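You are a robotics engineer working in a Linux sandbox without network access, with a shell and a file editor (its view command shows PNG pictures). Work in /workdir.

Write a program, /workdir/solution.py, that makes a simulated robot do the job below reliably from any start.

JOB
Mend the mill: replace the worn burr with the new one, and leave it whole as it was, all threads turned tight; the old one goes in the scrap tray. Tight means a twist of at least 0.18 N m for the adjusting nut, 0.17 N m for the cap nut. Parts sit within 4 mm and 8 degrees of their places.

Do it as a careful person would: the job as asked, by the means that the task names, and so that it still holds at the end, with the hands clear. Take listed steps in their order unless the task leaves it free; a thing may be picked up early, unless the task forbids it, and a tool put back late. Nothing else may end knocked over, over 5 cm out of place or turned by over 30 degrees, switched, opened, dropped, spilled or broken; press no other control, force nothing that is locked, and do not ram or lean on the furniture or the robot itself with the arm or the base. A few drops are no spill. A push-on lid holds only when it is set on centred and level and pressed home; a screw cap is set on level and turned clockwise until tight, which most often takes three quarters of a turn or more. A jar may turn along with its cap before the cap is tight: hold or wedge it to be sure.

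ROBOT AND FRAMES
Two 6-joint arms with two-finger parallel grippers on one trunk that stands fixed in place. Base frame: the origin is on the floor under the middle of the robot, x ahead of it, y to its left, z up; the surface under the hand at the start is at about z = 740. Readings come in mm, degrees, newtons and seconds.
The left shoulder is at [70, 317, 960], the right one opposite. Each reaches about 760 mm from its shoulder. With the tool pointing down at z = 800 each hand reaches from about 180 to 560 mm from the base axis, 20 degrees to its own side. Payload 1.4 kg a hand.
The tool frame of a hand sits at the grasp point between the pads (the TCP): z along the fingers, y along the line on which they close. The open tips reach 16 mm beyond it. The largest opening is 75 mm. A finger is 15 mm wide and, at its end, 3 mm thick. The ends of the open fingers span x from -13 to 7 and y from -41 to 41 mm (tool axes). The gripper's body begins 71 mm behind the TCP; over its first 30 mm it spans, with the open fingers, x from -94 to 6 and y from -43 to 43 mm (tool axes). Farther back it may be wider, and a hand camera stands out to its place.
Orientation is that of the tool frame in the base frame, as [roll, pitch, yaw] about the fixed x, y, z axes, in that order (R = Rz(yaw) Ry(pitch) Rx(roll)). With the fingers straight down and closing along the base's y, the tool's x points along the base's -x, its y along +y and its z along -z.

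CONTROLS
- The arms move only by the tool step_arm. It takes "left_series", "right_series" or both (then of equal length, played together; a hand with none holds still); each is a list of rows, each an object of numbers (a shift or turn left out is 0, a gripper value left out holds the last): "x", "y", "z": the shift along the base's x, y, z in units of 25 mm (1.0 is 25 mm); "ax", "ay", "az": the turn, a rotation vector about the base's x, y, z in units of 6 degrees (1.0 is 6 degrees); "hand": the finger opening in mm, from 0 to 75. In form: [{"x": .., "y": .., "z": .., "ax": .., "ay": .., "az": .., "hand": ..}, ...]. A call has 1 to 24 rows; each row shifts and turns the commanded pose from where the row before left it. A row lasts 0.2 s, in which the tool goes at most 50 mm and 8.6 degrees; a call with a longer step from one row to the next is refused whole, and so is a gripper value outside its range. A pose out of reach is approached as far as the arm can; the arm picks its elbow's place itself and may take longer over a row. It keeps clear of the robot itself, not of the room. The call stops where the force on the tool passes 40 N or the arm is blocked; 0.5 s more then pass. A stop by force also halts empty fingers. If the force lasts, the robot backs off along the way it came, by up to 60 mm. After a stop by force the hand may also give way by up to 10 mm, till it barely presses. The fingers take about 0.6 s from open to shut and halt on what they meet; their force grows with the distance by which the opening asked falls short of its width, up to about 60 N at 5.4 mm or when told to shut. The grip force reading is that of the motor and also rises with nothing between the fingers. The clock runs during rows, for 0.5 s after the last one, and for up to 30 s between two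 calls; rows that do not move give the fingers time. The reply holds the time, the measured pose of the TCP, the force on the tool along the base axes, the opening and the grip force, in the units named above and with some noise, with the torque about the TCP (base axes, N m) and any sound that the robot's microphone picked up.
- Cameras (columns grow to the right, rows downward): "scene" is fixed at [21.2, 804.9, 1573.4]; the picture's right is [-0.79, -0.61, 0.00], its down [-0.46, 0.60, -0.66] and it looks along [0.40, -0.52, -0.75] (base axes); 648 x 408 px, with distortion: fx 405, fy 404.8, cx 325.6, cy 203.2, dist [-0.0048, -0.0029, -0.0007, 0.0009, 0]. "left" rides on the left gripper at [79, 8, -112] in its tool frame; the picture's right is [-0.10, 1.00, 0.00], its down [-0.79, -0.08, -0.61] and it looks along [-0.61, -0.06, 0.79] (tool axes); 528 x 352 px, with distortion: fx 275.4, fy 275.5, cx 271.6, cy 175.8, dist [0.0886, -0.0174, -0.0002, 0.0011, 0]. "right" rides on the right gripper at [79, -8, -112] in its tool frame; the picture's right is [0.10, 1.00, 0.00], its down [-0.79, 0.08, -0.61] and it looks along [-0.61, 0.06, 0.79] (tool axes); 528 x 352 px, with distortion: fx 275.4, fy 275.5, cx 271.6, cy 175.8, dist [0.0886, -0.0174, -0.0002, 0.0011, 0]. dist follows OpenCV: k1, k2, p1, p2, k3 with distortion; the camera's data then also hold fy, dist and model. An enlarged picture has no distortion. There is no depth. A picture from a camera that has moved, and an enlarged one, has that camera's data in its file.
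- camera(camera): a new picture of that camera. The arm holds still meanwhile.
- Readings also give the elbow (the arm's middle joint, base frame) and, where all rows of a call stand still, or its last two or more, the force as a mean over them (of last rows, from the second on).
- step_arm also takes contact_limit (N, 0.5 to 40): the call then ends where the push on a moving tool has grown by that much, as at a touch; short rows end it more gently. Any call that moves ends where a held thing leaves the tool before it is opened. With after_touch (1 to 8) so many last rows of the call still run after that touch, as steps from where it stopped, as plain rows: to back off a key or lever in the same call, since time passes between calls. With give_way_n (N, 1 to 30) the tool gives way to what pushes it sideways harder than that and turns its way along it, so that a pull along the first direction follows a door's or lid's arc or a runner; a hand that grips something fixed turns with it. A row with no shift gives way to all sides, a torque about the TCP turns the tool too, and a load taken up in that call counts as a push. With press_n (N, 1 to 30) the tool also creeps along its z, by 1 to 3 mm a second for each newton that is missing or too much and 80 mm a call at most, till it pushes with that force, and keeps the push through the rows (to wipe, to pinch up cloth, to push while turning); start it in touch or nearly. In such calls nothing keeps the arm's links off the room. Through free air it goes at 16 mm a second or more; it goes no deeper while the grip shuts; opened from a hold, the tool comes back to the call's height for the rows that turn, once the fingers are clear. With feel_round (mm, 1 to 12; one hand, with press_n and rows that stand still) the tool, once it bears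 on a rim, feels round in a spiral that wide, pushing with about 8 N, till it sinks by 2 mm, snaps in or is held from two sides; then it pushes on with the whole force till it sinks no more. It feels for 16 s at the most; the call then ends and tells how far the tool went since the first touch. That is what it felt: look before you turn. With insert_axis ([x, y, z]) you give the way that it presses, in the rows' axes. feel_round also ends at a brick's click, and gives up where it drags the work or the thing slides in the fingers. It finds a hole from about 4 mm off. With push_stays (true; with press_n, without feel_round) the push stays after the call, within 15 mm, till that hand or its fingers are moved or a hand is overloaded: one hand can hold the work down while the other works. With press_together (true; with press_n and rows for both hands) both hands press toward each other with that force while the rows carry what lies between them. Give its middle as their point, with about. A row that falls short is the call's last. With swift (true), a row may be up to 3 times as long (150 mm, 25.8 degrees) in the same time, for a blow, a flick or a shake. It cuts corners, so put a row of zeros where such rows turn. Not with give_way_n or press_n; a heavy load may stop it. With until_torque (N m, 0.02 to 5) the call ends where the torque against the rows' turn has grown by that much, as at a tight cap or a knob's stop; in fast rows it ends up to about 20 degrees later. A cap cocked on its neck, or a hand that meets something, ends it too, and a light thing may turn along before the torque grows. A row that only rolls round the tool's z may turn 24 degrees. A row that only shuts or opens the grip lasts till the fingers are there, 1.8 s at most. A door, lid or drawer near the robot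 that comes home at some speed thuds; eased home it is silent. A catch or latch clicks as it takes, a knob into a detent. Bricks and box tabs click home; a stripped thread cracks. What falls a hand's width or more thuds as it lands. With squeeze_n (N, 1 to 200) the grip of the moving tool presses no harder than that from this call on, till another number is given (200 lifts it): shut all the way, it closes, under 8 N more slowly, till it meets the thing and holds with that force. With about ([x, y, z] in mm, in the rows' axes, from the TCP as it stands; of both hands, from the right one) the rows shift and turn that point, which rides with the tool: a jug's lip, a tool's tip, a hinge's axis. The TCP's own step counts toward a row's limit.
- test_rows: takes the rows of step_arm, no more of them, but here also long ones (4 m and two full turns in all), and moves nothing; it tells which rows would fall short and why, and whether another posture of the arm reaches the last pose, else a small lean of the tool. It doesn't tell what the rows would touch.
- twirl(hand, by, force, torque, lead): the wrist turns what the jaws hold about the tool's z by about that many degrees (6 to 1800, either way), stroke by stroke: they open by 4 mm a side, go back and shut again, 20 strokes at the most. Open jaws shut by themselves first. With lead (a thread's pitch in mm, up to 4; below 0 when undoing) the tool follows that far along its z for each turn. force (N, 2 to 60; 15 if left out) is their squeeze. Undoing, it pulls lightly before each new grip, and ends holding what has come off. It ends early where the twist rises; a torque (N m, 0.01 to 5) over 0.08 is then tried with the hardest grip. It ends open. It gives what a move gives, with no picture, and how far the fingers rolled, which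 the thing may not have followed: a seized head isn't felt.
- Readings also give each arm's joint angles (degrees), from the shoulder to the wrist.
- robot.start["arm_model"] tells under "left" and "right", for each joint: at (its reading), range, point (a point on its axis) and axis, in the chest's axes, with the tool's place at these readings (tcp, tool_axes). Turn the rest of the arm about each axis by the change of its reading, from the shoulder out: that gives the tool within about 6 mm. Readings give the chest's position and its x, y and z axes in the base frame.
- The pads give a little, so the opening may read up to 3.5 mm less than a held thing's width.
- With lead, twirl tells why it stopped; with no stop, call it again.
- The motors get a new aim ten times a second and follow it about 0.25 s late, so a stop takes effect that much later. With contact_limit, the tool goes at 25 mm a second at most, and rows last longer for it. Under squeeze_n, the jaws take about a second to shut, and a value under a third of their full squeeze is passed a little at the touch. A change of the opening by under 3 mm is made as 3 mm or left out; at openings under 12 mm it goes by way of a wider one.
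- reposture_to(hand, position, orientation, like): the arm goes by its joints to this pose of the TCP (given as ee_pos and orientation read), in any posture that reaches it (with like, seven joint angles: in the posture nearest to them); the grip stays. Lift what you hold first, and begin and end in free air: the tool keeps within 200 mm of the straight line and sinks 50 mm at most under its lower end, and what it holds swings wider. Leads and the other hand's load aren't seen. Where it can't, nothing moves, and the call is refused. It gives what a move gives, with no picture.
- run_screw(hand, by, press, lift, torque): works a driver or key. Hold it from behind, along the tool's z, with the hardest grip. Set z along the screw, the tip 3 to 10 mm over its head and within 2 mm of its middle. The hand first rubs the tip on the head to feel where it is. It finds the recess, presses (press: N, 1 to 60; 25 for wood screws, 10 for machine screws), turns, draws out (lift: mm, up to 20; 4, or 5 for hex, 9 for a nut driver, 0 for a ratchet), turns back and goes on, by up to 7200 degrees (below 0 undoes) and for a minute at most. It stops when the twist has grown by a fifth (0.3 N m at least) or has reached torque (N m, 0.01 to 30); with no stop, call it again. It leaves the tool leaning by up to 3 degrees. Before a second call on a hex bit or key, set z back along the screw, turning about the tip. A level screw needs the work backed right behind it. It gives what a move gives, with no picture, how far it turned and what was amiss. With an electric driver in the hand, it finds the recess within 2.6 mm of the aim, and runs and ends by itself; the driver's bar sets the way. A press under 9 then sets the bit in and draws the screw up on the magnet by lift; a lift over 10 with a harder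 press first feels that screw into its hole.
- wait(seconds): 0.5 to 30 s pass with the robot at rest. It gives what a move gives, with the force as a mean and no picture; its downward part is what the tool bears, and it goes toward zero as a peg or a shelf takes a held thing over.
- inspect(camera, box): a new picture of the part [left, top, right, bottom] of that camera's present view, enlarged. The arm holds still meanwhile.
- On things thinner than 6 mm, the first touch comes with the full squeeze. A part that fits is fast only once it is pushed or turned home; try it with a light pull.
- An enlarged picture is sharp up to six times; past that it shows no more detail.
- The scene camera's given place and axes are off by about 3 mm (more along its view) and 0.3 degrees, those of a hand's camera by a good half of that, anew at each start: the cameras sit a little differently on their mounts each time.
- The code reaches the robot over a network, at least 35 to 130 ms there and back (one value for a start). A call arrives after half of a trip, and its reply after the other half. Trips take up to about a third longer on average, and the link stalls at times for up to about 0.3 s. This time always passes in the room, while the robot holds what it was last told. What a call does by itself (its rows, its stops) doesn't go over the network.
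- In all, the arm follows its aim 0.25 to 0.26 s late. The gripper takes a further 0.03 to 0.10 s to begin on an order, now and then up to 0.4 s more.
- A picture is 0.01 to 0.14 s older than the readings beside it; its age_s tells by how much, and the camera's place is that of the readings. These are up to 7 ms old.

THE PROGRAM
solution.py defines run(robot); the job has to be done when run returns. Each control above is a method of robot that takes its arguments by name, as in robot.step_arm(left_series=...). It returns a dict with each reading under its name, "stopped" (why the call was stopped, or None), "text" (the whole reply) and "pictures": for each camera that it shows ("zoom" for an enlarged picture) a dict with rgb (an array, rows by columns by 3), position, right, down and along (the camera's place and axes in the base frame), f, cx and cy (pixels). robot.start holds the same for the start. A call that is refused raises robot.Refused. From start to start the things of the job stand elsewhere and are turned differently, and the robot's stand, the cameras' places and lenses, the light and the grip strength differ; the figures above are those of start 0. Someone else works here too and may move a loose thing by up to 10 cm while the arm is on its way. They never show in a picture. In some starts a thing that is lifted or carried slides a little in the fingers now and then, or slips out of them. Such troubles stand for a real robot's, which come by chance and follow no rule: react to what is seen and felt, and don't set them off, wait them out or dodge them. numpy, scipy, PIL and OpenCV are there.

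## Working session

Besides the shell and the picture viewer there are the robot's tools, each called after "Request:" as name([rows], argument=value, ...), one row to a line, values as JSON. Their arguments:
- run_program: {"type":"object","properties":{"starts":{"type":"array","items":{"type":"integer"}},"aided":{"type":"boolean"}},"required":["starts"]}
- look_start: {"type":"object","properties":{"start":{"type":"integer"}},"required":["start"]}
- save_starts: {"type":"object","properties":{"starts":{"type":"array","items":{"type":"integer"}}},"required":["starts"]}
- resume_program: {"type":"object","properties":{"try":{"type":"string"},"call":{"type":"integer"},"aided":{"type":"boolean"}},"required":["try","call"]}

Start 0 reads:
time: 0.0
left_ee_pos: [194.1, 625.8, 882.9]
left_orientation: [179.3, -0.4, -179.9]
left_contact_force: [-0.9, -0.1, 0.4]
left_wrist_torque: [0.0, 0.0, -0.05]
left_gripper_width: 75.0
left_finger_force: 0.1
left_joint angles: [-61.0, 24.5, 0.0, 97.1, 58.0, 90.6, -61.0]
left_elbow: [123.0, 413.1, 1200.0]
right_ee_pos: [396.8, -301.5, 883.9]
right_orientation: [-180.0, -0.1, -179.7]
right_contact_force: [-0.2, -0.7, -0.3]
right_wrist_torque: [-0.02, 0.03, 0.04]
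right_gripper_width: 75.0
right_finger_force: 0.1
right_joint angles: [-0.2, 26.9, 0.0, 93.3, 59.9, 90.0, -0.6]
right_elbow: [198.8, -300.8, 1196.2]
chest position: [-0.1, 0.0, 960.1]
chest axes: [[1.0, 0.0, 0.0], [0.0, 1.0, 0.0], [0.0, 0.0, 1.0]]
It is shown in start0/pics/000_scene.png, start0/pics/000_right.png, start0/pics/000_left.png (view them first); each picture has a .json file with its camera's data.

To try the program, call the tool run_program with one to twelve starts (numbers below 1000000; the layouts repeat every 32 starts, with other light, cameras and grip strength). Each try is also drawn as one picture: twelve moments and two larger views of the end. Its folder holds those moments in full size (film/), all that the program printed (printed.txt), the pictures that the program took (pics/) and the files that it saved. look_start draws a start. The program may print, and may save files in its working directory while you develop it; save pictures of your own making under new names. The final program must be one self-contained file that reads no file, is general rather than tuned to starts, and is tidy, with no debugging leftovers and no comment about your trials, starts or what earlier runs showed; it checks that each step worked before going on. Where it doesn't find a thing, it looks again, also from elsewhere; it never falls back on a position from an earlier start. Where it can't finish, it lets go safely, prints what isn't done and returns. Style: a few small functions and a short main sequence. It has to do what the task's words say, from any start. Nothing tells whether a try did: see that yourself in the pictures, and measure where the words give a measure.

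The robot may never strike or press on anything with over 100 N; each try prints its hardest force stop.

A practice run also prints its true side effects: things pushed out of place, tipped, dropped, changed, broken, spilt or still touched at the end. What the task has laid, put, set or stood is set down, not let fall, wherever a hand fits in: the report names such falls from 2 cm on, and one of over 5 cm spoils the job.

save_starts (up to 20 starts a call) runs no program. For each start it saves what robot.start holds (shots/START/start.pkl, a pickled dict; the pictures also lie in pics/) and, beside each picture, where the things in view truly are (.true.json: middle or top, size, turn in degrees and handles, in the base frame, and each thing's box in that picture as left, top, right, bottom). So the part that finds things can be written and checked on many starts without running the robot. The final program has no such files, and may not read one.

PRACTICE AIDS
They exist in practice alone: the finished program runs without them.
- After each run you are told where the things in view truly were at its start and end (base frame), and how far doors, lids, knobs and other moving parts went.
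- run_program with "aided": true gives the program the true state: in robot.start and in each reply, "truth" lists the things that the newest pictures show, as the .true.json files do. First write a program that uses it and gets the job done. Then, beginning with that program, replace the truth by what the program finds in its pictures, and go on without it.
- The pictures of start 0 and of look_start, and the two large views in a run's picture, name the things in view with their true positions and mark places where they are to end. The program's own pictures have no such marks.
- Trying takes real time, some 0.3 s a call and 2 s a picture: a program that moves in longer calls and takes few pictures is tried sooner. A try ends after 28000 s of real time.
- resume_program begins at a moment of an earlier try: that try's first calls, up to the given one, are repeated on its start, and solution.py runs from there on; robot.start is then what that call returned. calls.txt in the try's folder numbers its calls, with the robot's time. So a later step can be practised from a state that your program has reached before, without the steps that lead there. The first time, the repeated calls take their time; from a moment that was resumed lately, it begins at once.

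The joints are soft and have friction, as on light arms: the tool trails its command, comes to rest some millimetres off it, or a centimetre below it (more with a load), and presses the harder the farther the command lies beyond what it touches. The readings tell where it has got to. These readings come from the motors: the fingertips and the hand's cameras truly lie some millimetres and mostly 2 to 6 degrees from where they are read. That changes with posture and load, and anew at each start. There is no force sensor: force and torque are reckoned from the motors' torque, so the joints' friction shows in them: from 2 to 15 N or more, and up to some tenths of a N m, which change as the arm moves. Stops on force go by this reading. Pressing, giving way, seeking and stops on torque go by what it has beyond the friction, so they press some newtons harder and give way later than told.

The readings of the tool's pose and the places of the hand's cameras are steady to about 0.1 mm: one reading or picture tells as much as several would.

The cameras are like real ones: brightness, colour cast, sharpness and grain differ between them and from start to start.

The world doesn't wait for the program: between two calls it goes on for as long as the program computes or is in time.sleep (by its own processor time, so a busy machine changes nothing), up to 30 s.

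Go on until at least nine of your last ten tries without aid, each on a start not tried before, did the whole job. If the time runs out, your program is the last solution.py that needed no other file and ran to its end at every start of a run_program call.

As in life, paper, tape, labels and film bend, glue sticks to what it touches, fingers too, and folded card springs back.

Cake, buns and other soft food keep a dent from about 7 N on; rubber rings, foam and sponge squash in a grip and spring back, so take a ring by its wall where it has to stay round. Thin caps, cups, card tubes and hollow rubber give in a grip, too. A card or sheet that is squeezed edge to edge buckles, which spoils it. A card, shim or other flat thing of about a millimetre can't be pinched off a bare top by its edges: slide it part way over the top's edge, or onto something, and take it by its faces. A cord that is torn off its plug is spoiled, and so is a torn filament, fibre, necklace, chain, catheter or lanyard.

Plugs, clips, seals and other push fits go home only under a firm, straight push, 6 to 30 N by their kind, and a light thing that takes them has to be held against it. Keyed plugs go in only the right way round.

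```bash
cd /workdir; ls -laR . | head -60; cat start0/pics/*.json; nproc; python3 -c "import cv2,scipy,numpy;print(cv2.__version__,scipy.__version__,numpy.__version__)"
```

```text
.:
total 16
drwxr-xr-x  4 agent agent 4096 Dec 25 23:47 .
drwxr-xr-x 22 root  root  4096 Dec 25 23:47 ..
drwxr-xr-x  2 agent agent 4096 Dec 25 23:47 pics
drwxr-xr-x  3 agent agent 4096 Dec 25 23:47 start0

./pics:
total 8
drwxr-xr-x 2 agent agent 4096 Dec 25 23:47 .
drwxr-xr-x 4 agent agent 4096 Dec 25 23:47 ..

./start0:
total 12
drwxr-xr-x 3 agent agent 4096 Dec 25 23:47 .
drwxr-xr-x 4 agent agent 4096 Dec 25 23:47 ..
drwxr-xr-x 2 agent agent 4096 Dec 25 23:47 pics

./start0/pics:
total 864
drwxr-xr-x 2 agent agent   4096 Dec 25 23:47 .
drwxr-xr-x 3 agent agent   4096 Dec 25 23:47 ..
-rw-r--r-- 1 agent agent    274 Jan  1  1970 000_left.json
-rw-r--r-- 1 agent agent 241778 Jan  1  1970 000_left.png
-rw-r--r-- 1 agent agent    274 Jan  1  1970 000_right.json
-rw-r--r-- 1 agent agent 234864 Jan  1  1970 000_right.png
-rw-r--r-- 1 agent agent    271 Jan  1  1970 000_scene.json
-rw-r--r-- 1 agent agent 378226 Jan  1  1970 000_scene.png
{"position": [114.8, 633.4, 996.5], "right": [0.0956, 0.9953, 0.0112], "down": [0.7913, -0.0828, 0.6058], "along": [0.604, -0.0492, -0.7956], "f": 275.4, "cx": 271.6, "cy": 175.8, "fy": 275.5, "dist": [0.0886, -0.0174, -0.0002, 0.0011, 0], "model": "radial", "age_s": 0.023}{"position": [317.8, -309.6, 997.3], "right": [-0.1037, 0.9946, 0.0009], "down": [0.7879, 0.0816, 0.6104], "along": [0.6069, 0.064, -0.7921], "f": 275.4, "cx": 271.6, "cy": 175.8, "fy": 275.5, "dist": [0.0886, -0.0174, -0.0002, 0.0011, 0], "model": "radial", "age_s": 0.031}{"position": [21.2, 804.9, 1573.4], "right": [-0.7924, -0.61, 0.0], "down": [-0.459, 0.5962, -0.6587], "along": [0.4018, -0.522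, -0.7524], "f": 405.0, "cx": 325.6, "cy": 203.2, "fy": 404.8, "dist": [-0.0048, -0.0029, -0.0007, 0.0009, 0], "model": "radial", "age_s": 0.09}2
4.12.0 1.16.1 2.3.5
```

View /workdir/start0/pics/000_scene.png

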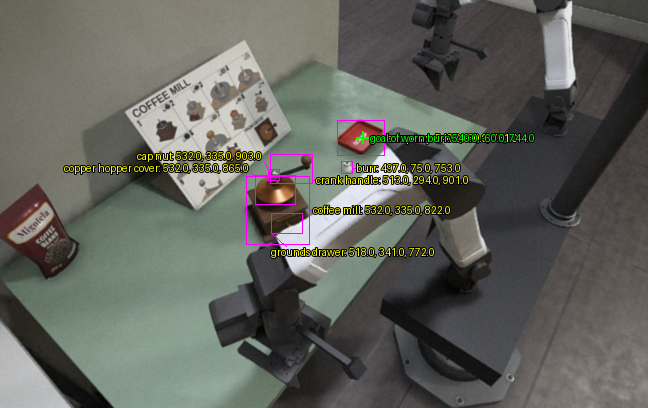

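View /workdir/start0/pics/000_right.png

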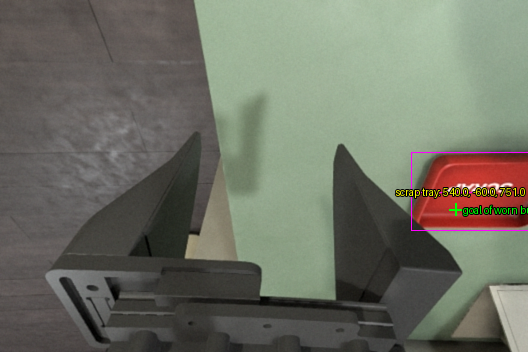

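View /workdir/start0/pics/000_left.png

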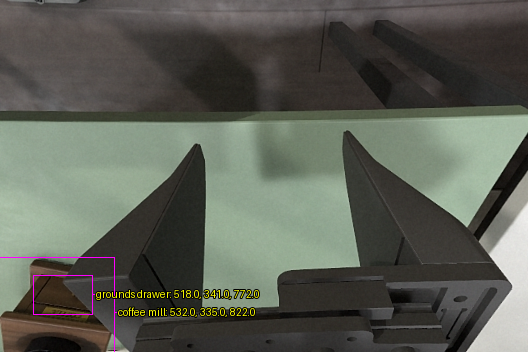

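Request:
save_starts(starts=[0,1,2,3,4,5,6,7,8,9,10,11,12,13,14,15,16,17,18,19])

```text
shots/0: start.pkl, pics/000_scene.true.json, pics/000_right.true.json, pics/000_left.true.json
shots/1: start.pkl, pics/000_scene.true.json, pics/000_right.true.json, pics/000_left.true.json
shots/2: start.pkl, pics/000_scene.true.json, pics/000_right.true.json, pics/000_left.true.json
shots/3: start.pkl, pics/000_scene.true.json, pics/000_right.true.json, pics/000_left.true.json
shots/4: start.pkl, pics/000_scene.true.json, pics/000_right.true.json, pics/000_left.true.json
shots/5: start.pkl, pics/000_scene.true.json, pics/000_right.true.json, pics/000_left.true.json
shots/6: start.pkl, pics/000_scene.true.json, pics/000_right.true.json, pics/000_left.true.json
shots/7: start.pkl, pics/000_scene.true.json, pics/000_right.true.json, pics/000_left.true.json
shots/8: start.pkl, pics/000_scene.true.json, pics/000_right.true.json, pics/000_left.true.json
shots/9: start.pkl, pics/000_scene.true.json, pics/000_right.true.json, pics/000_left.true.json
shots/10: start.pkl, pics/000_scene.true.json, pics/000_right.true.json, pics/000_left.true.json
shots/11: start.pkl, pics/000_scene.true.json, pics/000_right.true.json, pics/000_left.true.json
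shots/12: start.pkl, pics/000_scene.true.json, pics/000_right.true.json, pics/000_left.true.json
shots/13: start.pkl, pics/000_scene.true.json, pics/000_right.true.json, pics/000_left.true.json
shots/14: start.pkl, pics/000_scene.true.json, pics/000_right.true.json, pics/000_left.true.json
shots/15: start.pkl, pics/000_scene.true.json, pics/000_right.true.json, pics/000_left.true.json
shots/16: start.pkl, pics/000_scene.true.json, pics/000_right.true.json, pics/000_left.true.json
shots/17: start.pkl, pics/000_scene.true.json, pics/000_right.true.json, pics/000_left.true.json
shots/18: start.pkl, pics/000_scene.true.json, pics/000_right.true.json, pics/000_left.true.json
shots/19: start.pkl, pics/000_scene.true.json, pics/000_right.true.json, pics/000_left.true.json
```

```bash
cd /workdir; ls -R shots | head -40; cat shots/0/pics/*scene.true.json; python3 -c "
import pickle
d=pickle.load(open('shots/0/start.pkl','rb'))
for k,v in d.items():
    if k!='pictures': print(k,':',v)
print({k:{a:(b if a!='rgb' else b.shape) for a,b in v.items()} for k,v in d['pictures'].items()})
"
```

```text
shots:
0
1
10
11
12
13
14
15
16
17
18
19
2
3
4
5
6
7
8
9

shots/0:
pics
start.pkl

shots/0/pics:
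000_left.json
000_left.png
000_left.true.json
000_right.json
000_right.png
000_right.true.json
000_scene.json
000_scene.png
000_scene.true.json

shots/1:
pics
start.pkl
{"time_s": 0.0, "things": [{"name": "coffee mill", "centre": [532.0, 335.0, 822.0], "size": [136.0, 136.0, 165.0], "yaw": -116.0, "tilt": 0, "foot_top_z": [740.0, 905.0], "box": [246, 176, 309, 244]}, {"name": "grounds drawer", "centre": [518.0, 341.0, 772.0], "size": [82.0, 112.0, 36.0], "yaw": -116.0, "tilt": 0, "foot_top_z": [754.0, 790.0], "box": [271, 213, 302, 233]}, {"name": "burr", "centre": [497.0, 75.0, 753.0], "size": [30.0, 30.0, 26.0], "yaw": -159.0, "tilt": 0, "foot_top_z": [740.0, 766.0], "box": [341, 161, 352, 173]}, {"name": "copper hopper cover", "centre": [532.0, 335.0, 865.0], "size": [98.0, 98.0, 31.0], "yaw": -116.0, "tilt": 0, "foot_top_z": [850.0, 881.0], "box": [255, 175, 295, 204]}, {"name": "crank handle", "centre": [513.0, 294.0, 901.0], "size": [109.0, 26.0, 41.0], "yaw": -116.0, "tilt": 0, "foot_top_z": [881.0, 922.0], "box": [270, 154, 312, 183]}, {"name": "cap nut", "centre": [532.0, 335.0, 903.0], "size": [24.0, 24.0, 20.0], "yaw": -116.0, "tilt": 0, "foot_top_z": [893.0, 912.0], "box": [268, 169, 279, 180]}, {"name": "scrap", "top": [540.0, -60.0, 744.0], "size": [124.0, 94.0], "yaw": -90.0}, {"name": "scrap tray", "centre": [540.0, -60.0, 751.0], "size": [130.0, 100.0, 22.0], "yaw": -90.0, "tilt": 0, "foot_top_z": [740.0, 762.0], "box": [337, 120, 384, 155]}]}stopped : None
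text : time: 0.0
left_ee_pos: [194.1, 625.8, 882.9]
left_orientation: [179.3, -0.4, -179.9]
left_contact_force: [-0.9, -0.1, 0.4]
left_wrist_torque: [0.0, 0.0, -0.05]
left_gripper_width: 75.0
left_finger_force: 0.1
left_joint angles: [-61.0, 24.5, 0.0, 97.1, 58.0, 90.6, -61.0]
left_elbow: [123.0, 413.1, 1200.0]
right_ee_pos: [396.8, -301.5, 883.9]
right_orientation: [-180.0, -0.1, -179.7]
right_contact_force: [-0.2, -0.7, -0.3]
right_wrist_torque: [-0.02, 0.03, 0.04]
right_gripper_width: 75.0
right_finger_force: 0.1
right_joint angles: [-0.2, 26.9, 0.0, 93.3, 59.9, 90.0, -0.6]
right_elbow: [198.8, -300.8, 1196.2]
chest position: [-0.1, 0.0, 960.1]
chest axes: [[1.0, 0.0, 0.0], [0.0, 1.0, 0.0], [0.0, 0.0, 1.0]]
time : 0.0
left_ee_pos : [194.1, 625.8, 882.9]
left_orientation : [179.3, -0.4, -179.9]
left_contact_force : [-0.9, -0.1, 0.4]
left_wrist_torque : [0.0, 0.0, -0.05]
left_gripper_width : 75.0
left_finger_force : 0.1
left_joint angles : [-61.0, 24.5, 0.0, 97.1, 58.0, 90.6, -61.0]
left_elbow : [123.0, 413.1, 1200.0]
right_ee_pos : [396.8, -301.5, 883.9]
right_orientation : [-180.0, -0.1, -179.7]
right_contact_force : [-0.2, -0.7, -0.3]
right_wrist_torque : [-0.02, 0.03, 0.04]
right_gripper_width : 75.0
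right_finger_force : 0.1
right_joint angles : [-0.2, 26.9, 0.0, 93.3, 59.9, 90.0, -0.6]
right_elbow : [198.8, -300.8, 1196.2]
chest position : [-0.1, 0.0, 960.1]
chest axes : [[1.0, 0.0, 0.0], [0.0, 1.0, 0.0], [0.0, 0.0, 1.0]]
arm_model : {'left': {'at': [-61.05, 24.53, 0.0, 97.06, 58.0, 90.63, -60.96], 'range': [[-148.0, 173.0], [-88.0, 118.0], [0.0, 0.0], [2.0, 175.0], [-88.0, 88.0], [2.0, 178.0], [-118.0, 118.0]], 'point': [[60.0, 300.0, -40.9], [69.7, 317.5, 0.0], [69.7, 317.5, 0.0], [122.8, 413.4, 240.2], [239.0, 623.5, 162.9], [258.3, 658.5, 89.2], [239.0, 624.4, 53.7]], 'axis': [[0.0, 0.0, -1.0], [-0.875, 0.4841, 0.0], [0.0, 0.0, 0.0], [-0.875, 0.4841, 0.0], [-0.875, 0.4841, 0.0], [0.4841, 0.875, 0.0071], [0.0062, -0.0115, 0.9999]], 'slides': [False, False, False, False, False, False, False], 'tcp': [194.2, 625.8, -77.1], 'tool_axes': [[-1.0, -0.0016, 0.0062], [-0.0016, 0.9999, 0.0115], [-0.0062, 0.0115, -0.9999]]}, 'right': {'at': [-0.22, 26.86, 0.0, 93.34, 59.89, 89.96, -0.56], 'range': [[-148.0, 173.0], [-88.0, 118.0], [0.0, 0.0], [2.0, 175.0], [-88.0, 88.0], [2.0, 178.0], [-118.0, 118.0]], 'point': [[60.0, -300.0, -40.9], [80.0, -300.1, 0.0], [80.0, -300.1, 0.0], [199.3, -300.5, 235.5], [441.2, -301.5, 164.1], [480.6, -301.6, 90.1], [441.0, -301.5, 54.8]], 'axis': [[0.0, 0.0, 1.0], [0.0039, 1.0, 0.0], [0.0, 0.0, 0.0], [0.0039, 1.0, 0.0], [0.0039, 1.0, 0.0], [-1.0, 0.0039, 0.0016], [-0.0016, 0.0007, -1.0]], 'slides': [False, False, False, False, False, False, False], 'tcp': [396.8, -301.6, -76.1], 'tool_axes': [[-1.0, -0.0059, 0.0016], [-0.0059, 1.0, 0.0008], [-0.0016, 0.0007, -1.0]]}}
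{'scene': {'position': array([  21.2,  804.9, 1573.4]), 'right': array([-0.7924, -0.61  ,  0.    ]), 'down': array([-0.459 ,  0.5962, -0.6587]), 'along': array([ 0.4018, -0.522 , -0.7524]), 'f': 405.0, 'cx': 325.6, 'cy': 203.2, 'fy': 404.8, 'dist': array([-0.0048, -0.0029, -0.0007,  0.0009,  0.    ]), 'model': 'radial', 'age_s': 0.09, 'rgb': (408, 648, 3)}, 'right': {'position': array([ 317.8, -309.6,  997.3]), 'right': array([-1.037e-01,  9.946e-01,  9.000e-04]), 'down': array([0.7879, 0.0816, 0.6104]), 'along': array([ 0.6069,  0.064 , -0.7921]), 'f': 275.4, 'cx': 271.6, 'cy': 175.8, 'fy': 275.5, 'dist': array([ 0.0886, -0.0174, -0.0002,  0.0011,  0.    ]), 'model': 'radial', 'age_s': 0.031, 'rgb': (352, 528, 3)}, 'left': {'position': array([114.8, 633.4, 996.5]), 'right': array([0.0956, 0.9953, 0.0112]), 'down': array([ 0.7913, -0.0828,  0.6058]), 'along': array([ 0.604 , -0.0492, -0.7956]), 'f': 275.4, 'cx': 271.6, 'cy': 175.8, 'fy': 275.5, 'dist': array([ 0.0886, -0.0174, -0.0002,  0.0011,  0.    ]), 'model': 'radial', 'age_s': 0.023, 'rgb': (352, 528, 3)}}
```

Request:
save_starts(starts=[20,21,22,23,24,25,26,27,28,29,30,31])

```text
shots/20: start.pkl, pics/000_scene.true.json, pics/000_right.true.json, pics/000_left.true.json
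shots/21: start.pkl, pics/000_scene.true.json, pics/000_right.true.json, pics/000_left.true.json
shots/22: start.pkl, pics/000_scene.true.json, pics/000_right.true.json, pics/000_left.true.json
shots/23: start.pkl, pics/000_scene.true.json, pics/000_right.true.json, pics/000_left.true.json
shots/24: start.pkl, pics/000_scene.true.json, pics/000_right.true.json, pics/000_left.true.json
shots/25: start.pkl, pics/000_scene.true.json, pics/000_right.true.json, pics/000_left.true.json
shots/26: start.pkl, pics/000_scene.true.json, pics/000_right.true.json, pics/000_left.true.json
shots/27: start.pkl, pics/000_scene.true.json, pics/000_right.true.json, pics/000_left.true.json
shots/28: start.pkl, pics/000_scene.true.json, pics/000_right.true.json, pics/000_left.true.json
shots/29: start.pkl, pics/000_scene.true.json, pics/000_right.true.json, pics/000_left.true.json
shots/30: start.pkl, pics/000_scene.true.json, pics/000_right.true.json, pics/000_left.true.json
shots/31: start.pkl, pics/000_scene.true.json, pics/000_right.true.json, pics/000_left.true.json
```

```bash
cd /workdir; cat > /tmp/a.py <<'E'
import pickle,json,numpy as np,cv2
ims=[]
for s in range(20):
    d=pickle.load(open(f'shots/{s}/start.pkl','rb'))
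    t=json.load(open(f'shots/{s}/pics/000_scene.true.json'))
    print(s,d['left_ee_pos'],d['right_ee_pos'],d['pictures']['scene']['position'],d['chest position'])
    for th in t['things']:
        print('    ',th['name'],th.get('centre',th.get('top')),th['size'],th['yaw'],th.get('foot_top_z'))
    ims.append(d['pictures']['scene']['rgb'][:,:,::-1])
for k in range(0,20,6):
    a=ims[k:k+6]
    while len(a)<6:a.append(a[0]*0)
    cv2.imwrite(f'/tmp/m{k}.png',np.vstack([np.hstack(a[:3]),np.hstack(a[3:])]))
E
python3 /tmp/a.py
```

```text
0 [194.1, 625.8, 882.9] [396.8, -301.5, 883.9] [  21.2  804.9 1573.4] [-0.1, 0.0, 960.1]
     coffee mill [532.0, 335.0, 822.0] [136.0, 136.0, 165.0] -116.0 [740.0, 905.0]
     grounds drawer [518.0, 341.0, 772.0] [82.0, 112.0, 36.0] -116.0 [754.0, 790.0]
     burr [497.0, 75.0, 753.0] [30.0, 30.0, 26.0] -159.0 [740.0, 766.0]
     copper hopper cover [532.0, 335.0, 865.0] [98.0, 98.0, 31.0] -116.0 [850.0, 881.0]
     crank handle [513.0, 294.0, 901.0] [109.0, 26.0, 41.0] -116.0 [881.0, 922.0]
     cap nut [532.0, 335.0, 903.0] [24.0, 24.0, 20.0] -116.0 [893.0, 912.0]
     scrap [540.0, -60.0, 744.0] [124.0, 94.0] -90.0 None
     scrap tray [540.0, -60.0, 751.0] [130.0, 100.0, 22.0] -90.0 [740.0, 762.0]
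1 [197.2, 624.4, 882.6] [397.4, -301.0, 883.8] [  48.5 -384.8 1676.8] [0.0, -0.2, 959.9]
     coffee mill [492.0, 304.0, 822.0] [136.0, 136.0, 165.0] -60.0 [740.0, 905.0]
     grounds drawer [479.0, 296.0, 772.0] [82.0, 112.0, 36.0] -60.0 [754.0, 790.0]
     burr [580.0, 158.0, 753.0] [30.0, 30.0, 26.0] -161.0 [740.0, 766.0]
     copper hopper cover [492.0, 304.0, 865.0] [98.0, 98.0, 31.0] -60.0 [850.0, 881.0]
     crank handle [515.0, 265.0, 901.0] [109.0, 26.0, 41.0] -60.0 [881.0, 922.0]
     cap nut [492.0, 304.0, 903.0] [24.0, 24.0, 20.0] -60.0 [893.0, 912.0]
     scrap [497.0, -36.0, 744.0] [124.0, 94.0] 100.0 None
     scrap tray [497.0, -36.0, 751.0] [130.0, 100.0, 22.0] 100.0 [740.0, 762.0]
2 [187.6, 627.2, 882.9] [396.4, -301.9, 883.6] [ 168.1  701.5 1730.9] [-0.1, -0.0, 960.1]
     coffee mill [497.0, 345.0, 822.0] [136.0, 136.0, 165.0] -89.0 [740.0, 905.0]
     grounds drawer [481.0, 345.0, 772.0] [82.0, 112.0, 36.0] -89.0 [754.0, 790.0]
     burr [398.0, 133.0, 753.0] [30.0, 30.0, 26.0] -102.0 [740.0, 766.0]
     copper hopper cover [497.0, 345.0, 865.0] [98.0, 98.0, 31.0] -89.0 [850.0, 881.0]
     crank handle [497.0, 301.0, 901.0] [109.0, 26.0, 41.0] -89.0 [881.0, 922.0]
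     cap nut [497.0, 345.0, 903.0] [24.0, 24.0, 20.0] -89.0 [893.0, 912.0]
     scrap [555.0, 97.0, 744.0] [124.0, 94.0] -70.0 None
3 [397.1, 300.2, 883.5] [396.8, -302.1, 883.7] [ -26.5  706.  1408.2] [0.1, 0.1, 960.1]
     coffee mill [463.0, 99.0, 822.0] [136.0, 136.0, 165.0] -86.0 [740.0, 905.0]
     grounds drawer [447.0, 98.0, 772.0] [82.0, 112.0, 36.0] -86.0 [754.0, 790.0]
     burr [651.0, 38.0, 753.0] [30.0, 30.0, 26.0] 40.0 [740.0, 766.0]
     copper hopper cover [463.0, 99.0, 865.0] [98.0, 98.0, 31.0] -86.0 [850.0, 881.0]
     crank handle [465.0, 55.0, 901.0] [109.0, 26.0, 41.0] -86.0 [881.0, 922.0]
     cap nut [463.0, 99.0, 903.0] [24.0, 24.0, 20.0] -86.0 [893.0, 912.0]
     scrap [590.0, -110.0, 744.0] [124.0, 94.0] -90.0 None
     scrap tray [590.0, -110.0, 751.0] [130.0, 100.0, 22.0] -90.0 [740.0, 762.0]
     leaflet [837.0, 285.0, 873.0] [420.0, 193.0, 265.0] -88.0 [740.0, 1005.0]
4 [397.1, 300.3, 883.9] [397.7, -298.9, 883.8] [ 327.5 -575.8 1516.8] [0.0, 0.0, 959.9]
     coffee mill [496.0, 192.0, 822.0] [136.0, 136.0, 165.0] -80.0 [740.0, 905.0]
     grounds drawer [481.0, 189.0, 772.0] [82.0, 112.0, 36.0] -80.0 [754.0, 790.0]
     burr [515.0, 19.0, 753.0] [30.0, 30.0, 26.0] -91.0 [740.0, 766.0]
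     copper hopper cover [496.0, 192.0, 865.0] [98.0, 98.0, 31.0] -80.0 [850.0, 881.0]
     crank handle [504.0, 149.0, 901.0] [109.0, 26.0, 41.0] -80.0 [881.0, 922.0]
     cap nut [496.0, 192.0, 903.0] [24.0, 24.0, 20.0] -80.0 [893.0, 912.0]
     scrap [491.0, -97.0, 744.0] [124.0, 94.0] -30.0 None
     scrap tray [491.0, -97.0, 751.0] [130.0, 100.0, 22.0] -30.0 [740.0, 762.0]
5 [308.5, 299.6, 884.2] [397.3, -300.3, 882.5] [-101.7  919.1 1730.6] [0.1, -0.0, 959.9]
     coffee mill [515.0, 297.0, 822.0] [136.0, 136.0, 165.0] -160.0 [740.0, 905.0]
     grounds drawer [509.0, 312.0, 772.0] [82.0, 112.0, 36.0] -160.0 [754.0, 790.0]
     burr [571.0, 128.0, 753.0] [30.0, 30.0, 26.0] -144.0 [740.0, 766.0]
     copper hopper cover [515.0, 297.0, 865.0] [98.0, 98.0, 31.0] -160.0 [850.0, 881.0]
     crank handle [473.0, 282.0, 901.0] [109.0, 26.0, 41.0] -160.0 [881.0, 922.0]
     cap nut [515.0, 297.0, 903.0] [24.0, 24.0, 20.0] -160.0 [893.0, 912.0]
     scrap [452.0, -3.0, 744.0] [124.0, 94.0] -132.0 None
     scrap tray [452.0, -3.0, 751.0] [130.0, 100.0, 22.0] -132.0 [740.0, 762.0]
6 [396.8, 299.6, 883.6] [397.2, -299.3, 883.7] [-111.6  433.4 1897.8] [-0.1, 0.2, 959.9]
     coffee mill [413.0, 55.0, 822.0] [136.0, 136.0, 165.0] -107.0 [740.0, 905.0]
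     grounds drawer [397.0, 60.0, 772.0] [82.0, 112.0, 36.0] -107.0 [754.0, 790.0]
     copper hopper cover [413.0, 55.0, 865.0] [98.0, 98.0, 31.0] -107.0 [850.0, 881.0]
     crank handle [400.0, 13.0, 901.0] [109.0, 26.0, 41.0] -107.0 [881.0, 922.0]
     cap nut [413.0, 55.0, 903.0] [24.0, 24.0, 20.0] -107.0 [893.0, 912.0]
     scrap [528.0, -135.0, 744.0] [124.0, 94.0] -81.0 None
     scrap tray [528.0, -135.0, 751.0] [130.0, 100.0, 22.0] -81.0 [740.0, 762.0]
7 [398.7, 299.6, 883.3] [396.3, -302.2, 884.0] [-323.5 -478.5 1795.3] [0.1, -0.2, 960.0]
     coffee mill [369.0, 86.0, 822.0] [136.0, 136.0, 165.0] -86.0 [740.0, 905.0]
     grounds drawer [353.0, 85.0, 772.0] [82.0, 112.0, 36.0] -86.0 [754.0, 790.0]
     burr [519.0, 156.0, 753.0] [30.0, 30.0, 26.0] 35.0 [740.0, 766.0]
     copper hopper cover [369.0, 86.0, 865.0] [98.0, 98.0, 31.0] -86.0 [850.0, 881.0]
     crank handle [373.0, 41.0, 901.0] [109.0, 26.0, 41.0] -86.0 [881.0, 922.0]
     cap nut [369.0, 86.0, 903.0] [24.0, 24.0, 20.0] -86.0 [893.0, 912.0]
     scrap [489.0, -146.0, 744.0] [124.0, 94.0] -90.0 None
     scrap tray [489.0, -146.0, 751.0] [130.0, 100.0, 22.0] -90.0 [740.0, 762.0]
     leaflet [723.0, 64.0, 873.0] [420.0, 193.0, 265.0] -104.0 [740.0, 1005.0]
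8 [397.6, 299.5, 883.4] [397.7, -299.8, 883.8] [ 204.9  446.7 1648.8] [0.0, 0.0, 959.8]
     coffee mill [418.0, 47.0, 822.0] [136.0, 136.0, 165.0] -84.0 [740.0, 905.0]
     burr [455.0, -77.0, 753.0] [30.0, 30.0, 26.0] -49.0 [740.0, 766.0]
     copper hopper cover [418.0, 48.0, 865.0] [98.0, 98.0, 31.0] -84.0 [850.0, 881.0]
     crank handle [423.0, 3.0, 901.0] [109.0, 26.0, 41.0] -84.0 [881.0, 922.0]
     cap nut [418.0, 47.0, 903.0] [24.0, 24.0, 20.0] -84.0 [893.0, 912.0]
     scrap [490.0, -210.0, 744.0] [124.0, 94.0] -90.0 None
     scrap tray [490.0, -210.0, 751.0] [130.0, 100.0, 22.0] -90.0 [740.0, 762.0]
     leaflet [716.0, 95.0, 873.0] [420.0, 193.0, 265.0] -100.0 [740.0, 1005.0]
9 [398.0, 301.1, 883.9] [397.3, -299.0, 883.8] [ 513.6  450.1 1631.7] [0.1, -0.1, 960.0]
     coffee mill [340.0, -66.0, 822.0] [136.0, 136.0, 165.0] -114.0 [740.0, 905.0]
     grounds drawer [325.0, -59.0, 772.0] [82.0, 112.0, 36.0] -114.0 [754.0, 790.0]
     burr [454.0, -131.0, 753.0] [30.0, 30.0, 26.0] 11.0 [740.0, 766.0]
     copper hopper cover [340.0, -66.0, 865.0] [98.0, 98.0, 31.0] -114.0 [850.0, 881.0]
     crank handle [321.0, -106.0, 901.0] [109.0, 26.0, 41.0] -114.0 [881.0, 922.0]
     cap nut [340.0, -66.0, 903.0] [24.0, 24.0, 20.0] -114.0 [893.0, 912.0]
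     scrap [233.0, -389.0, 744.0] [124.0, 94.0] -135.0 None
     scrap tray [233.0, -389.0, 751.0] [130.0, 100.0, 22.0] -135.0 [740.0, 762.0]
     leaflet [667.0, -253.0, 873.0] [420.0, 193.0, 265.0] -127.0 [740.0, 1005.0]
10 [393.2, 298.2, 890.2] [398.1, -300.4, 883.8] [  92.9 -503.5 1630.4] [0.1, 0.1, 960.1]
     coffee mill [363.0, 167.0, 822.0] [136.0, 136.0, 165.0] -71.0 [740.0, 905.0]
     grounds drawer [348.0, 162.0, 772.0] [82.0, 112.0, 36.0] -71.0 [754.0, 790.0]
     burr [486.0, 218.0, 753.0] [30.0, 30.0, 26.0] 178.0 [740.0, 766.0]
     copper hopper cover [363.0, 167.0, 865.0] [98.0, 98.0, 31.0] -71.0 [850.0, 881.0]
     crank handle [378.0, 125.0, 901.0] [109.0, 26.0, 41.0] -71.0 [881.0, 922.0]
     cap nut [363.0, 167.0, 903.0] [24.0, 24.0, 20.0] -71.0 [893.0, 912.0]
     leaflet [684.0, 150.0, 873.0] [420.0, 193.0, 265.0] -92.0 [740.0, 1005.0]
     scrap tray [361.0, 1.0, 751.0] [130.0, 100.0, 22.0] 2.0 [740.0, 762.0]
11 [305.8, 300.4, 883.8] [396.8, -302.2, 883.4] [  43.6 -448.8 1606.5] [-0.1, 0.0, 960.1]
     coffee mill [410.0, 240.0, 822.0] [136.0, 136.0, 165.0] -81.0 [740.0, 905.0]
     grounds drawer [395.0, 237.0, 772.0] [82.0, 112.0, 36.0] -81.0 [754.0, 790.0]
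     burr [259.0, -79.0, 753.0] [30.0, 30.0, 26.0] -16.0 [740.0, 766.0]
     copper hopper cover [410.0, 240.0, 865.0] [98.0, 98.0, 31.0] -81.0 [850.0, 881.0]
     crank handle [418.0, 196.0, 901.0] [109.0, 26.0, 41.0] -81.0 [881.0, 922.0]
     cap nut [410.0, 240.0, 903.0] [24.0, 24.0, 20.0] -81.0 [893.0, 912.0]
     scrap [447.0, -19.0, 744.0] [124.0, 94.0] -20.0 None
     scrap tray [447.0, -19.0, 751.0] [130.0, 100.0, 22.0] -20.0 [740.0, 762.0]
     leaflet [657.0, 169.0, 873.0] [420.0, 193.0, 265.0] -88.0 [740.0, 1005.0]
12 [397.2, 299.6, 884.0] [397.7, -297.8, 884.0] [ 420.5 -521.5 1656.3] [-0.2, -0.0, 960.1]
     coffee mill [487.0, 140.0, 822.0] [136.0, 136.0, 165.0] -169.0 [740.0, 905.0]
     grounds drawer [484.0, 156.0, 772.0] [82.0, 112.0, 36.0] -169.0 [754.0, 790.0]
     burr [620.0, 86.0, 753.0] [30.0, 30.0, 26.0] -86.0 [740.0, 766.0]
     copper hopper cover [487.0, 140.0, 865.0] [98.0, 98.0, 31.0] -169.0 [850.0, 881.0]
     crank handle [443.0, 132.0, 901.0] [109.0, 26.0, 41.0] -169.0 [881.0, 922.0]
     cap nut [487.0, 140.0, 903.0] [24.0, 24.0, 20.0] -169.0 [893.0, 912.0]
     scrap [590.0, -110.0, 744.0] [124.0, 94.0] -90.0 None
     scrap tray [590.0, -110.0, 751.0] [130.0, 100.0, 22.0] -90.0 [740.0, 762.0]
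     leaflet [838.0, 229.0, 873.0] [420.0, 193.0, 265.0] -77.0 [740.0, 1005.0]
13 [396.9, 300.3, 884.0] [397.9, -300.8, 884.1] [ 193.3    2.7 1779.5] [0.1, -0.1, 960.0]
     coffee mill [490.0, 133.0, 822.0] [136.0, 136.0, 165.0] -91.0 [740.0, 905.0]
     grounds drawer [474.0, 134.0, 772.0] [82.0, 112.0, 36.0] -91.0 [754.0, 790.0]
     burr [324.0, -46.0, 753.0] [30.0, 30.0, 26.0] -56.0 [740.0, 766.0]
     copper hopper cover [490.0, 133.0, 865.0] [98.0, 98.0, 31.0] -91.0 [850.0, 881.0]
     crank handle [489.0, 89.0, 901.0] [109.0, 26.0, 41.0] -91.0 [881.0, 922.0]
     cap nut [490.0, 133.0, 903.0] [24.0, 24.0, 20.0] -91.0 [893.0, 912.0]
     scrap [490.0, -260.0, 744.0] [124.0, 94.0] -90.0 None
     scrap tray [490.0, -260.0, 751.0] [130.0, 100.0, 22.0] -90.0 [740.0, 762.0]
     leaflet [695.0, -87.0, 873.0] [420.0, 193.0, 265.0] -89.0 [740.0, 1005.0]
14 [397.4, 300.6, 883.8] [399.2, -297.9, 884.2] [ -42.5   78.8 2020.3] [-0.1, -0.0, 959.9]
     coffee mill [427.0, 182.0, 822.0] [136.0, 136.0, 165.0] -64.0 [740.0, 905.0]
     grounds drawer [412.0, 175.0, 772.0] [82.0, 112.0, 36.0] -64.0 [754.0, 790.0]
     burr [417.0, 31.0, 753.0] [30.0, 30.0, 26.0] -149.0 [740.0, 766.0]
     copper hopper cover [427.0, 182.0, 865.0] [98.0, 98.0, 31.0] -64.0 [850.0, 881.0]
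     crank handle [446.0, 142.0, 901.0] [109.0, 26.0, 41.0] -64.0 [881.0, 922.0]
     cap nut [427.0, 182.0, 903.0] [24.0, 24.0, 20.0] -64.0 [893.0, 912.0]
     scrap [524.0, -142.0, 744.0] [124.0, 94.0] 93.0 None
     scrap tray [524.0, -142.0, 751.0] [130.0, 100.0, 22.0] 93.0 [740.0, 762.0]
     leaflet [731.0, -34.0, 873.0] [420.0, 193.0, 265.0] -83.0 [740.0, 1005.0]
15 [397.1, 300.6, 884.0] [395.4, -299.7, 883.8] [  50.4   44.9 1769. ] [0.1, 0.0, 960.1]
     coffee mill [349.0, 124.0, 822.0] [136.0, 136.0, 165.0] -91.0 [740.0, 905.0]
     grounds drawer [333.0, 125.0, 772.0] [82.0, 112.0, 36.0] -91.0 [754.0, 790.0]
     burr [525.0, -97.0, 753.0] [30.0, 30.0, 26.0] 147.0 [740.0, 766.0]
     copper hopper cover [349.0, 124.0, 865.0] [98.0, 98.0, 31.0] -91.0 [850.0, 881.0]
     crank handle [348.0, 80.0, 901.0] [109.0, 26.0, 41.0] -91.0 [881.0, 922.0]
     cap nut [349.0, 124.0, 903.0] [24.0, 24.0, 20.0] -91.0 [893.0, 912.0]
     scrap [272.0, -134.0, 744.0] [124.0, 94.0] 83.0 None
     scrap tray [272.0, -134.0, 751.0] [130.0, 100.0, 22.0] 83.0 [740.0, 762.0]
     leaflet [703.0, 73.0, 873.0] [420.0, 193.0, 265.0] -88.0 [740.0, 1005.0]
16 [397.3, 298.1, 883.6] [396.8, -299.7, 883.9] [   4.  1326.2 2045.7] [0.0, 0.1, 960.0]
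     coffee mill [399.0, 109.0, 822.0] [136.0, 136.0, 165.0] -148.0 [740.0, 905.0]
     grounds drawer [390.0, 123.0, 772.0] [82.0, 112.0, 36.0] -148.0 [754.0, 790.0]
     burr [221.0, 36.0, 753.0] [30.0, 30.0, 26.0] -25.0 [740.0, 766.0]
     copper hopper cover [399.0, 109.0, 865.0] [98.0, 98.0, 31.0] -148.0 [850.0, 881.0]
     crank handle [361.0, 86.0, 901.0] [109.0, 26.0, 41.0] -148.0 [881.0, 922.0]
     cap nut [399.0, 109.0, 903.0] [24.0, 24.0, 20.0] -148.0 [893.0, 912.0]
     scrap [440.0, -110.0, 744.0] [124.0, 94.0] -90.0 None
     scrap tray [440.0, -110.0, 751.0] [130.0, 100.0, 22.0] -90.0 [740.0, 762.0]
     leaflet [694.0, 295.0, 873.0] [420.0, 193.0, 265.0] -96.0 [740.0, 1005.0]
17 [398.1, 297.9, 884.3] [396.7, -299.5, 883.9] [ 102.8 -561.3 1942.3] [-0.0, 0.1, 960.0]
     coffee mill [532.0, 166.0, 822.0] [136.0, 136.0, 165.0] -106.0 [740.0, 905.0]
     grounds drawer [517.0, 171.0, 772.0] [82.0, 112.0, 36.0] -106.0 [754.0, 790.0]
     burr [448.0, -80.0, 753.0] [30.0, 30.0, 26.0] 49.0 [740.0, 766.0]
     copper hopper cover [532.0, 166.0, 865.0] [98.0, 98.0, 31.0] -106.0 [850.0, 881.0]
     crank handle [520.0, 123.0, 901.0] [109.0, 26.0, 41.0] -107.0 [881.0, 922.0]
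     cap nut [532.0, 166.0, 903.0] [24.0, 24.0, 20.0] -106.0 [893.0, 912.0]
     scrap [614.0, -93.0, 744.0] [124.0, 94.0] 169.0 None
     scrap tray [614.0, -93.0, 751.0] [130.0, 100.0, 22.0] 169.0 [740.0, 762.0]
18 [396.8, 301.9, 884.0] [397.1, -301.7, 883.7] [-627.  1053.5 1723.8] [-0.1, -0.0, 959.9]
     coffee mill [359.0, 217.0, 822.0] [136.0, 136.0, 165.0] -105.0 [740.0, 905.0]
     grounds drawer [344.0, 221.0, 772.0] [82.0, 112.0, 36.0] -105.0 [754.0, 790.0]
     burr [524.0, 118.0, 753.0] [30.0, 30.0, 26.0] 64.0 [740.0, 766.0]
     copper hopper cover [359.0, 217.0, 865.0] [98.0, 98.0, 31.0] -105.0 [850.0, 881.0]
     crank handle [348.0, 174.0, 901.0] [109.0, 26.0, 41.0] -105.0 [881.0, 922.0]
     cap nut [359.0, 217.0, 903.0] [24.0, 24.0, 20.0] -105.0 [893.0, 912.0]
     scrap [494.0, 3.0, 744.0] [124.0, 94.0] 72.0 None
     leaflet [687.0, 137.0, 873.0] [420.0, 193.0, 265.0] -91.0 [740.0, 1005.0]
     scrap tray [494.0, 3.0, 751.0] [130.0, 100.0, 22.0] 72.0 [740.0, 762.0]
19 [398.5, 299.5, 883.7] [396.8, -299.9, 883.8] [-444.8 -824.9 2041.9] [-0.1, -0.2, 960.1]
     coffee mill [464.0, 142.0, 822.0] [136.0, 136.0, 165.0] -62.0 [740.0, 905.0]
     grounds drawer [450.0, 134.0, 772.0] [82.0, 112.0, 36.0] -62.0 [754.0, 790.0]
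     burr [314.0, 214.0, 753.0] [30.0, 30.0, 26.0] 62.0 [740.0, 766.0]
     copper hopper cover [464.0, 142.0, 865.0] [98.0, 98.0, 31.0] -62.0 [850.0, 881.0]
     crank handle [485.0, 102.0, 901.0] [109.0, 26.0, 41.0] -62.0 [881.0, 922.0]
     cap nut [464.0, 142.0, 903.0] [24.0, 24.0, 20.0] -62.0 [893.0, 912.0]
     scrap [382.0, -78.0, 744.0] [124.0, 94.0] 178.0 None
     scrap tray [382.0, -78.0, 751.0] [130.0, 100.0, 22.0] 178.0 [740.0, 762.0]
     leaflet [693.0, 108.0, 873.0] [420.0, 193.0, 265.0] -88.0 [740.0, 1005.0]
```

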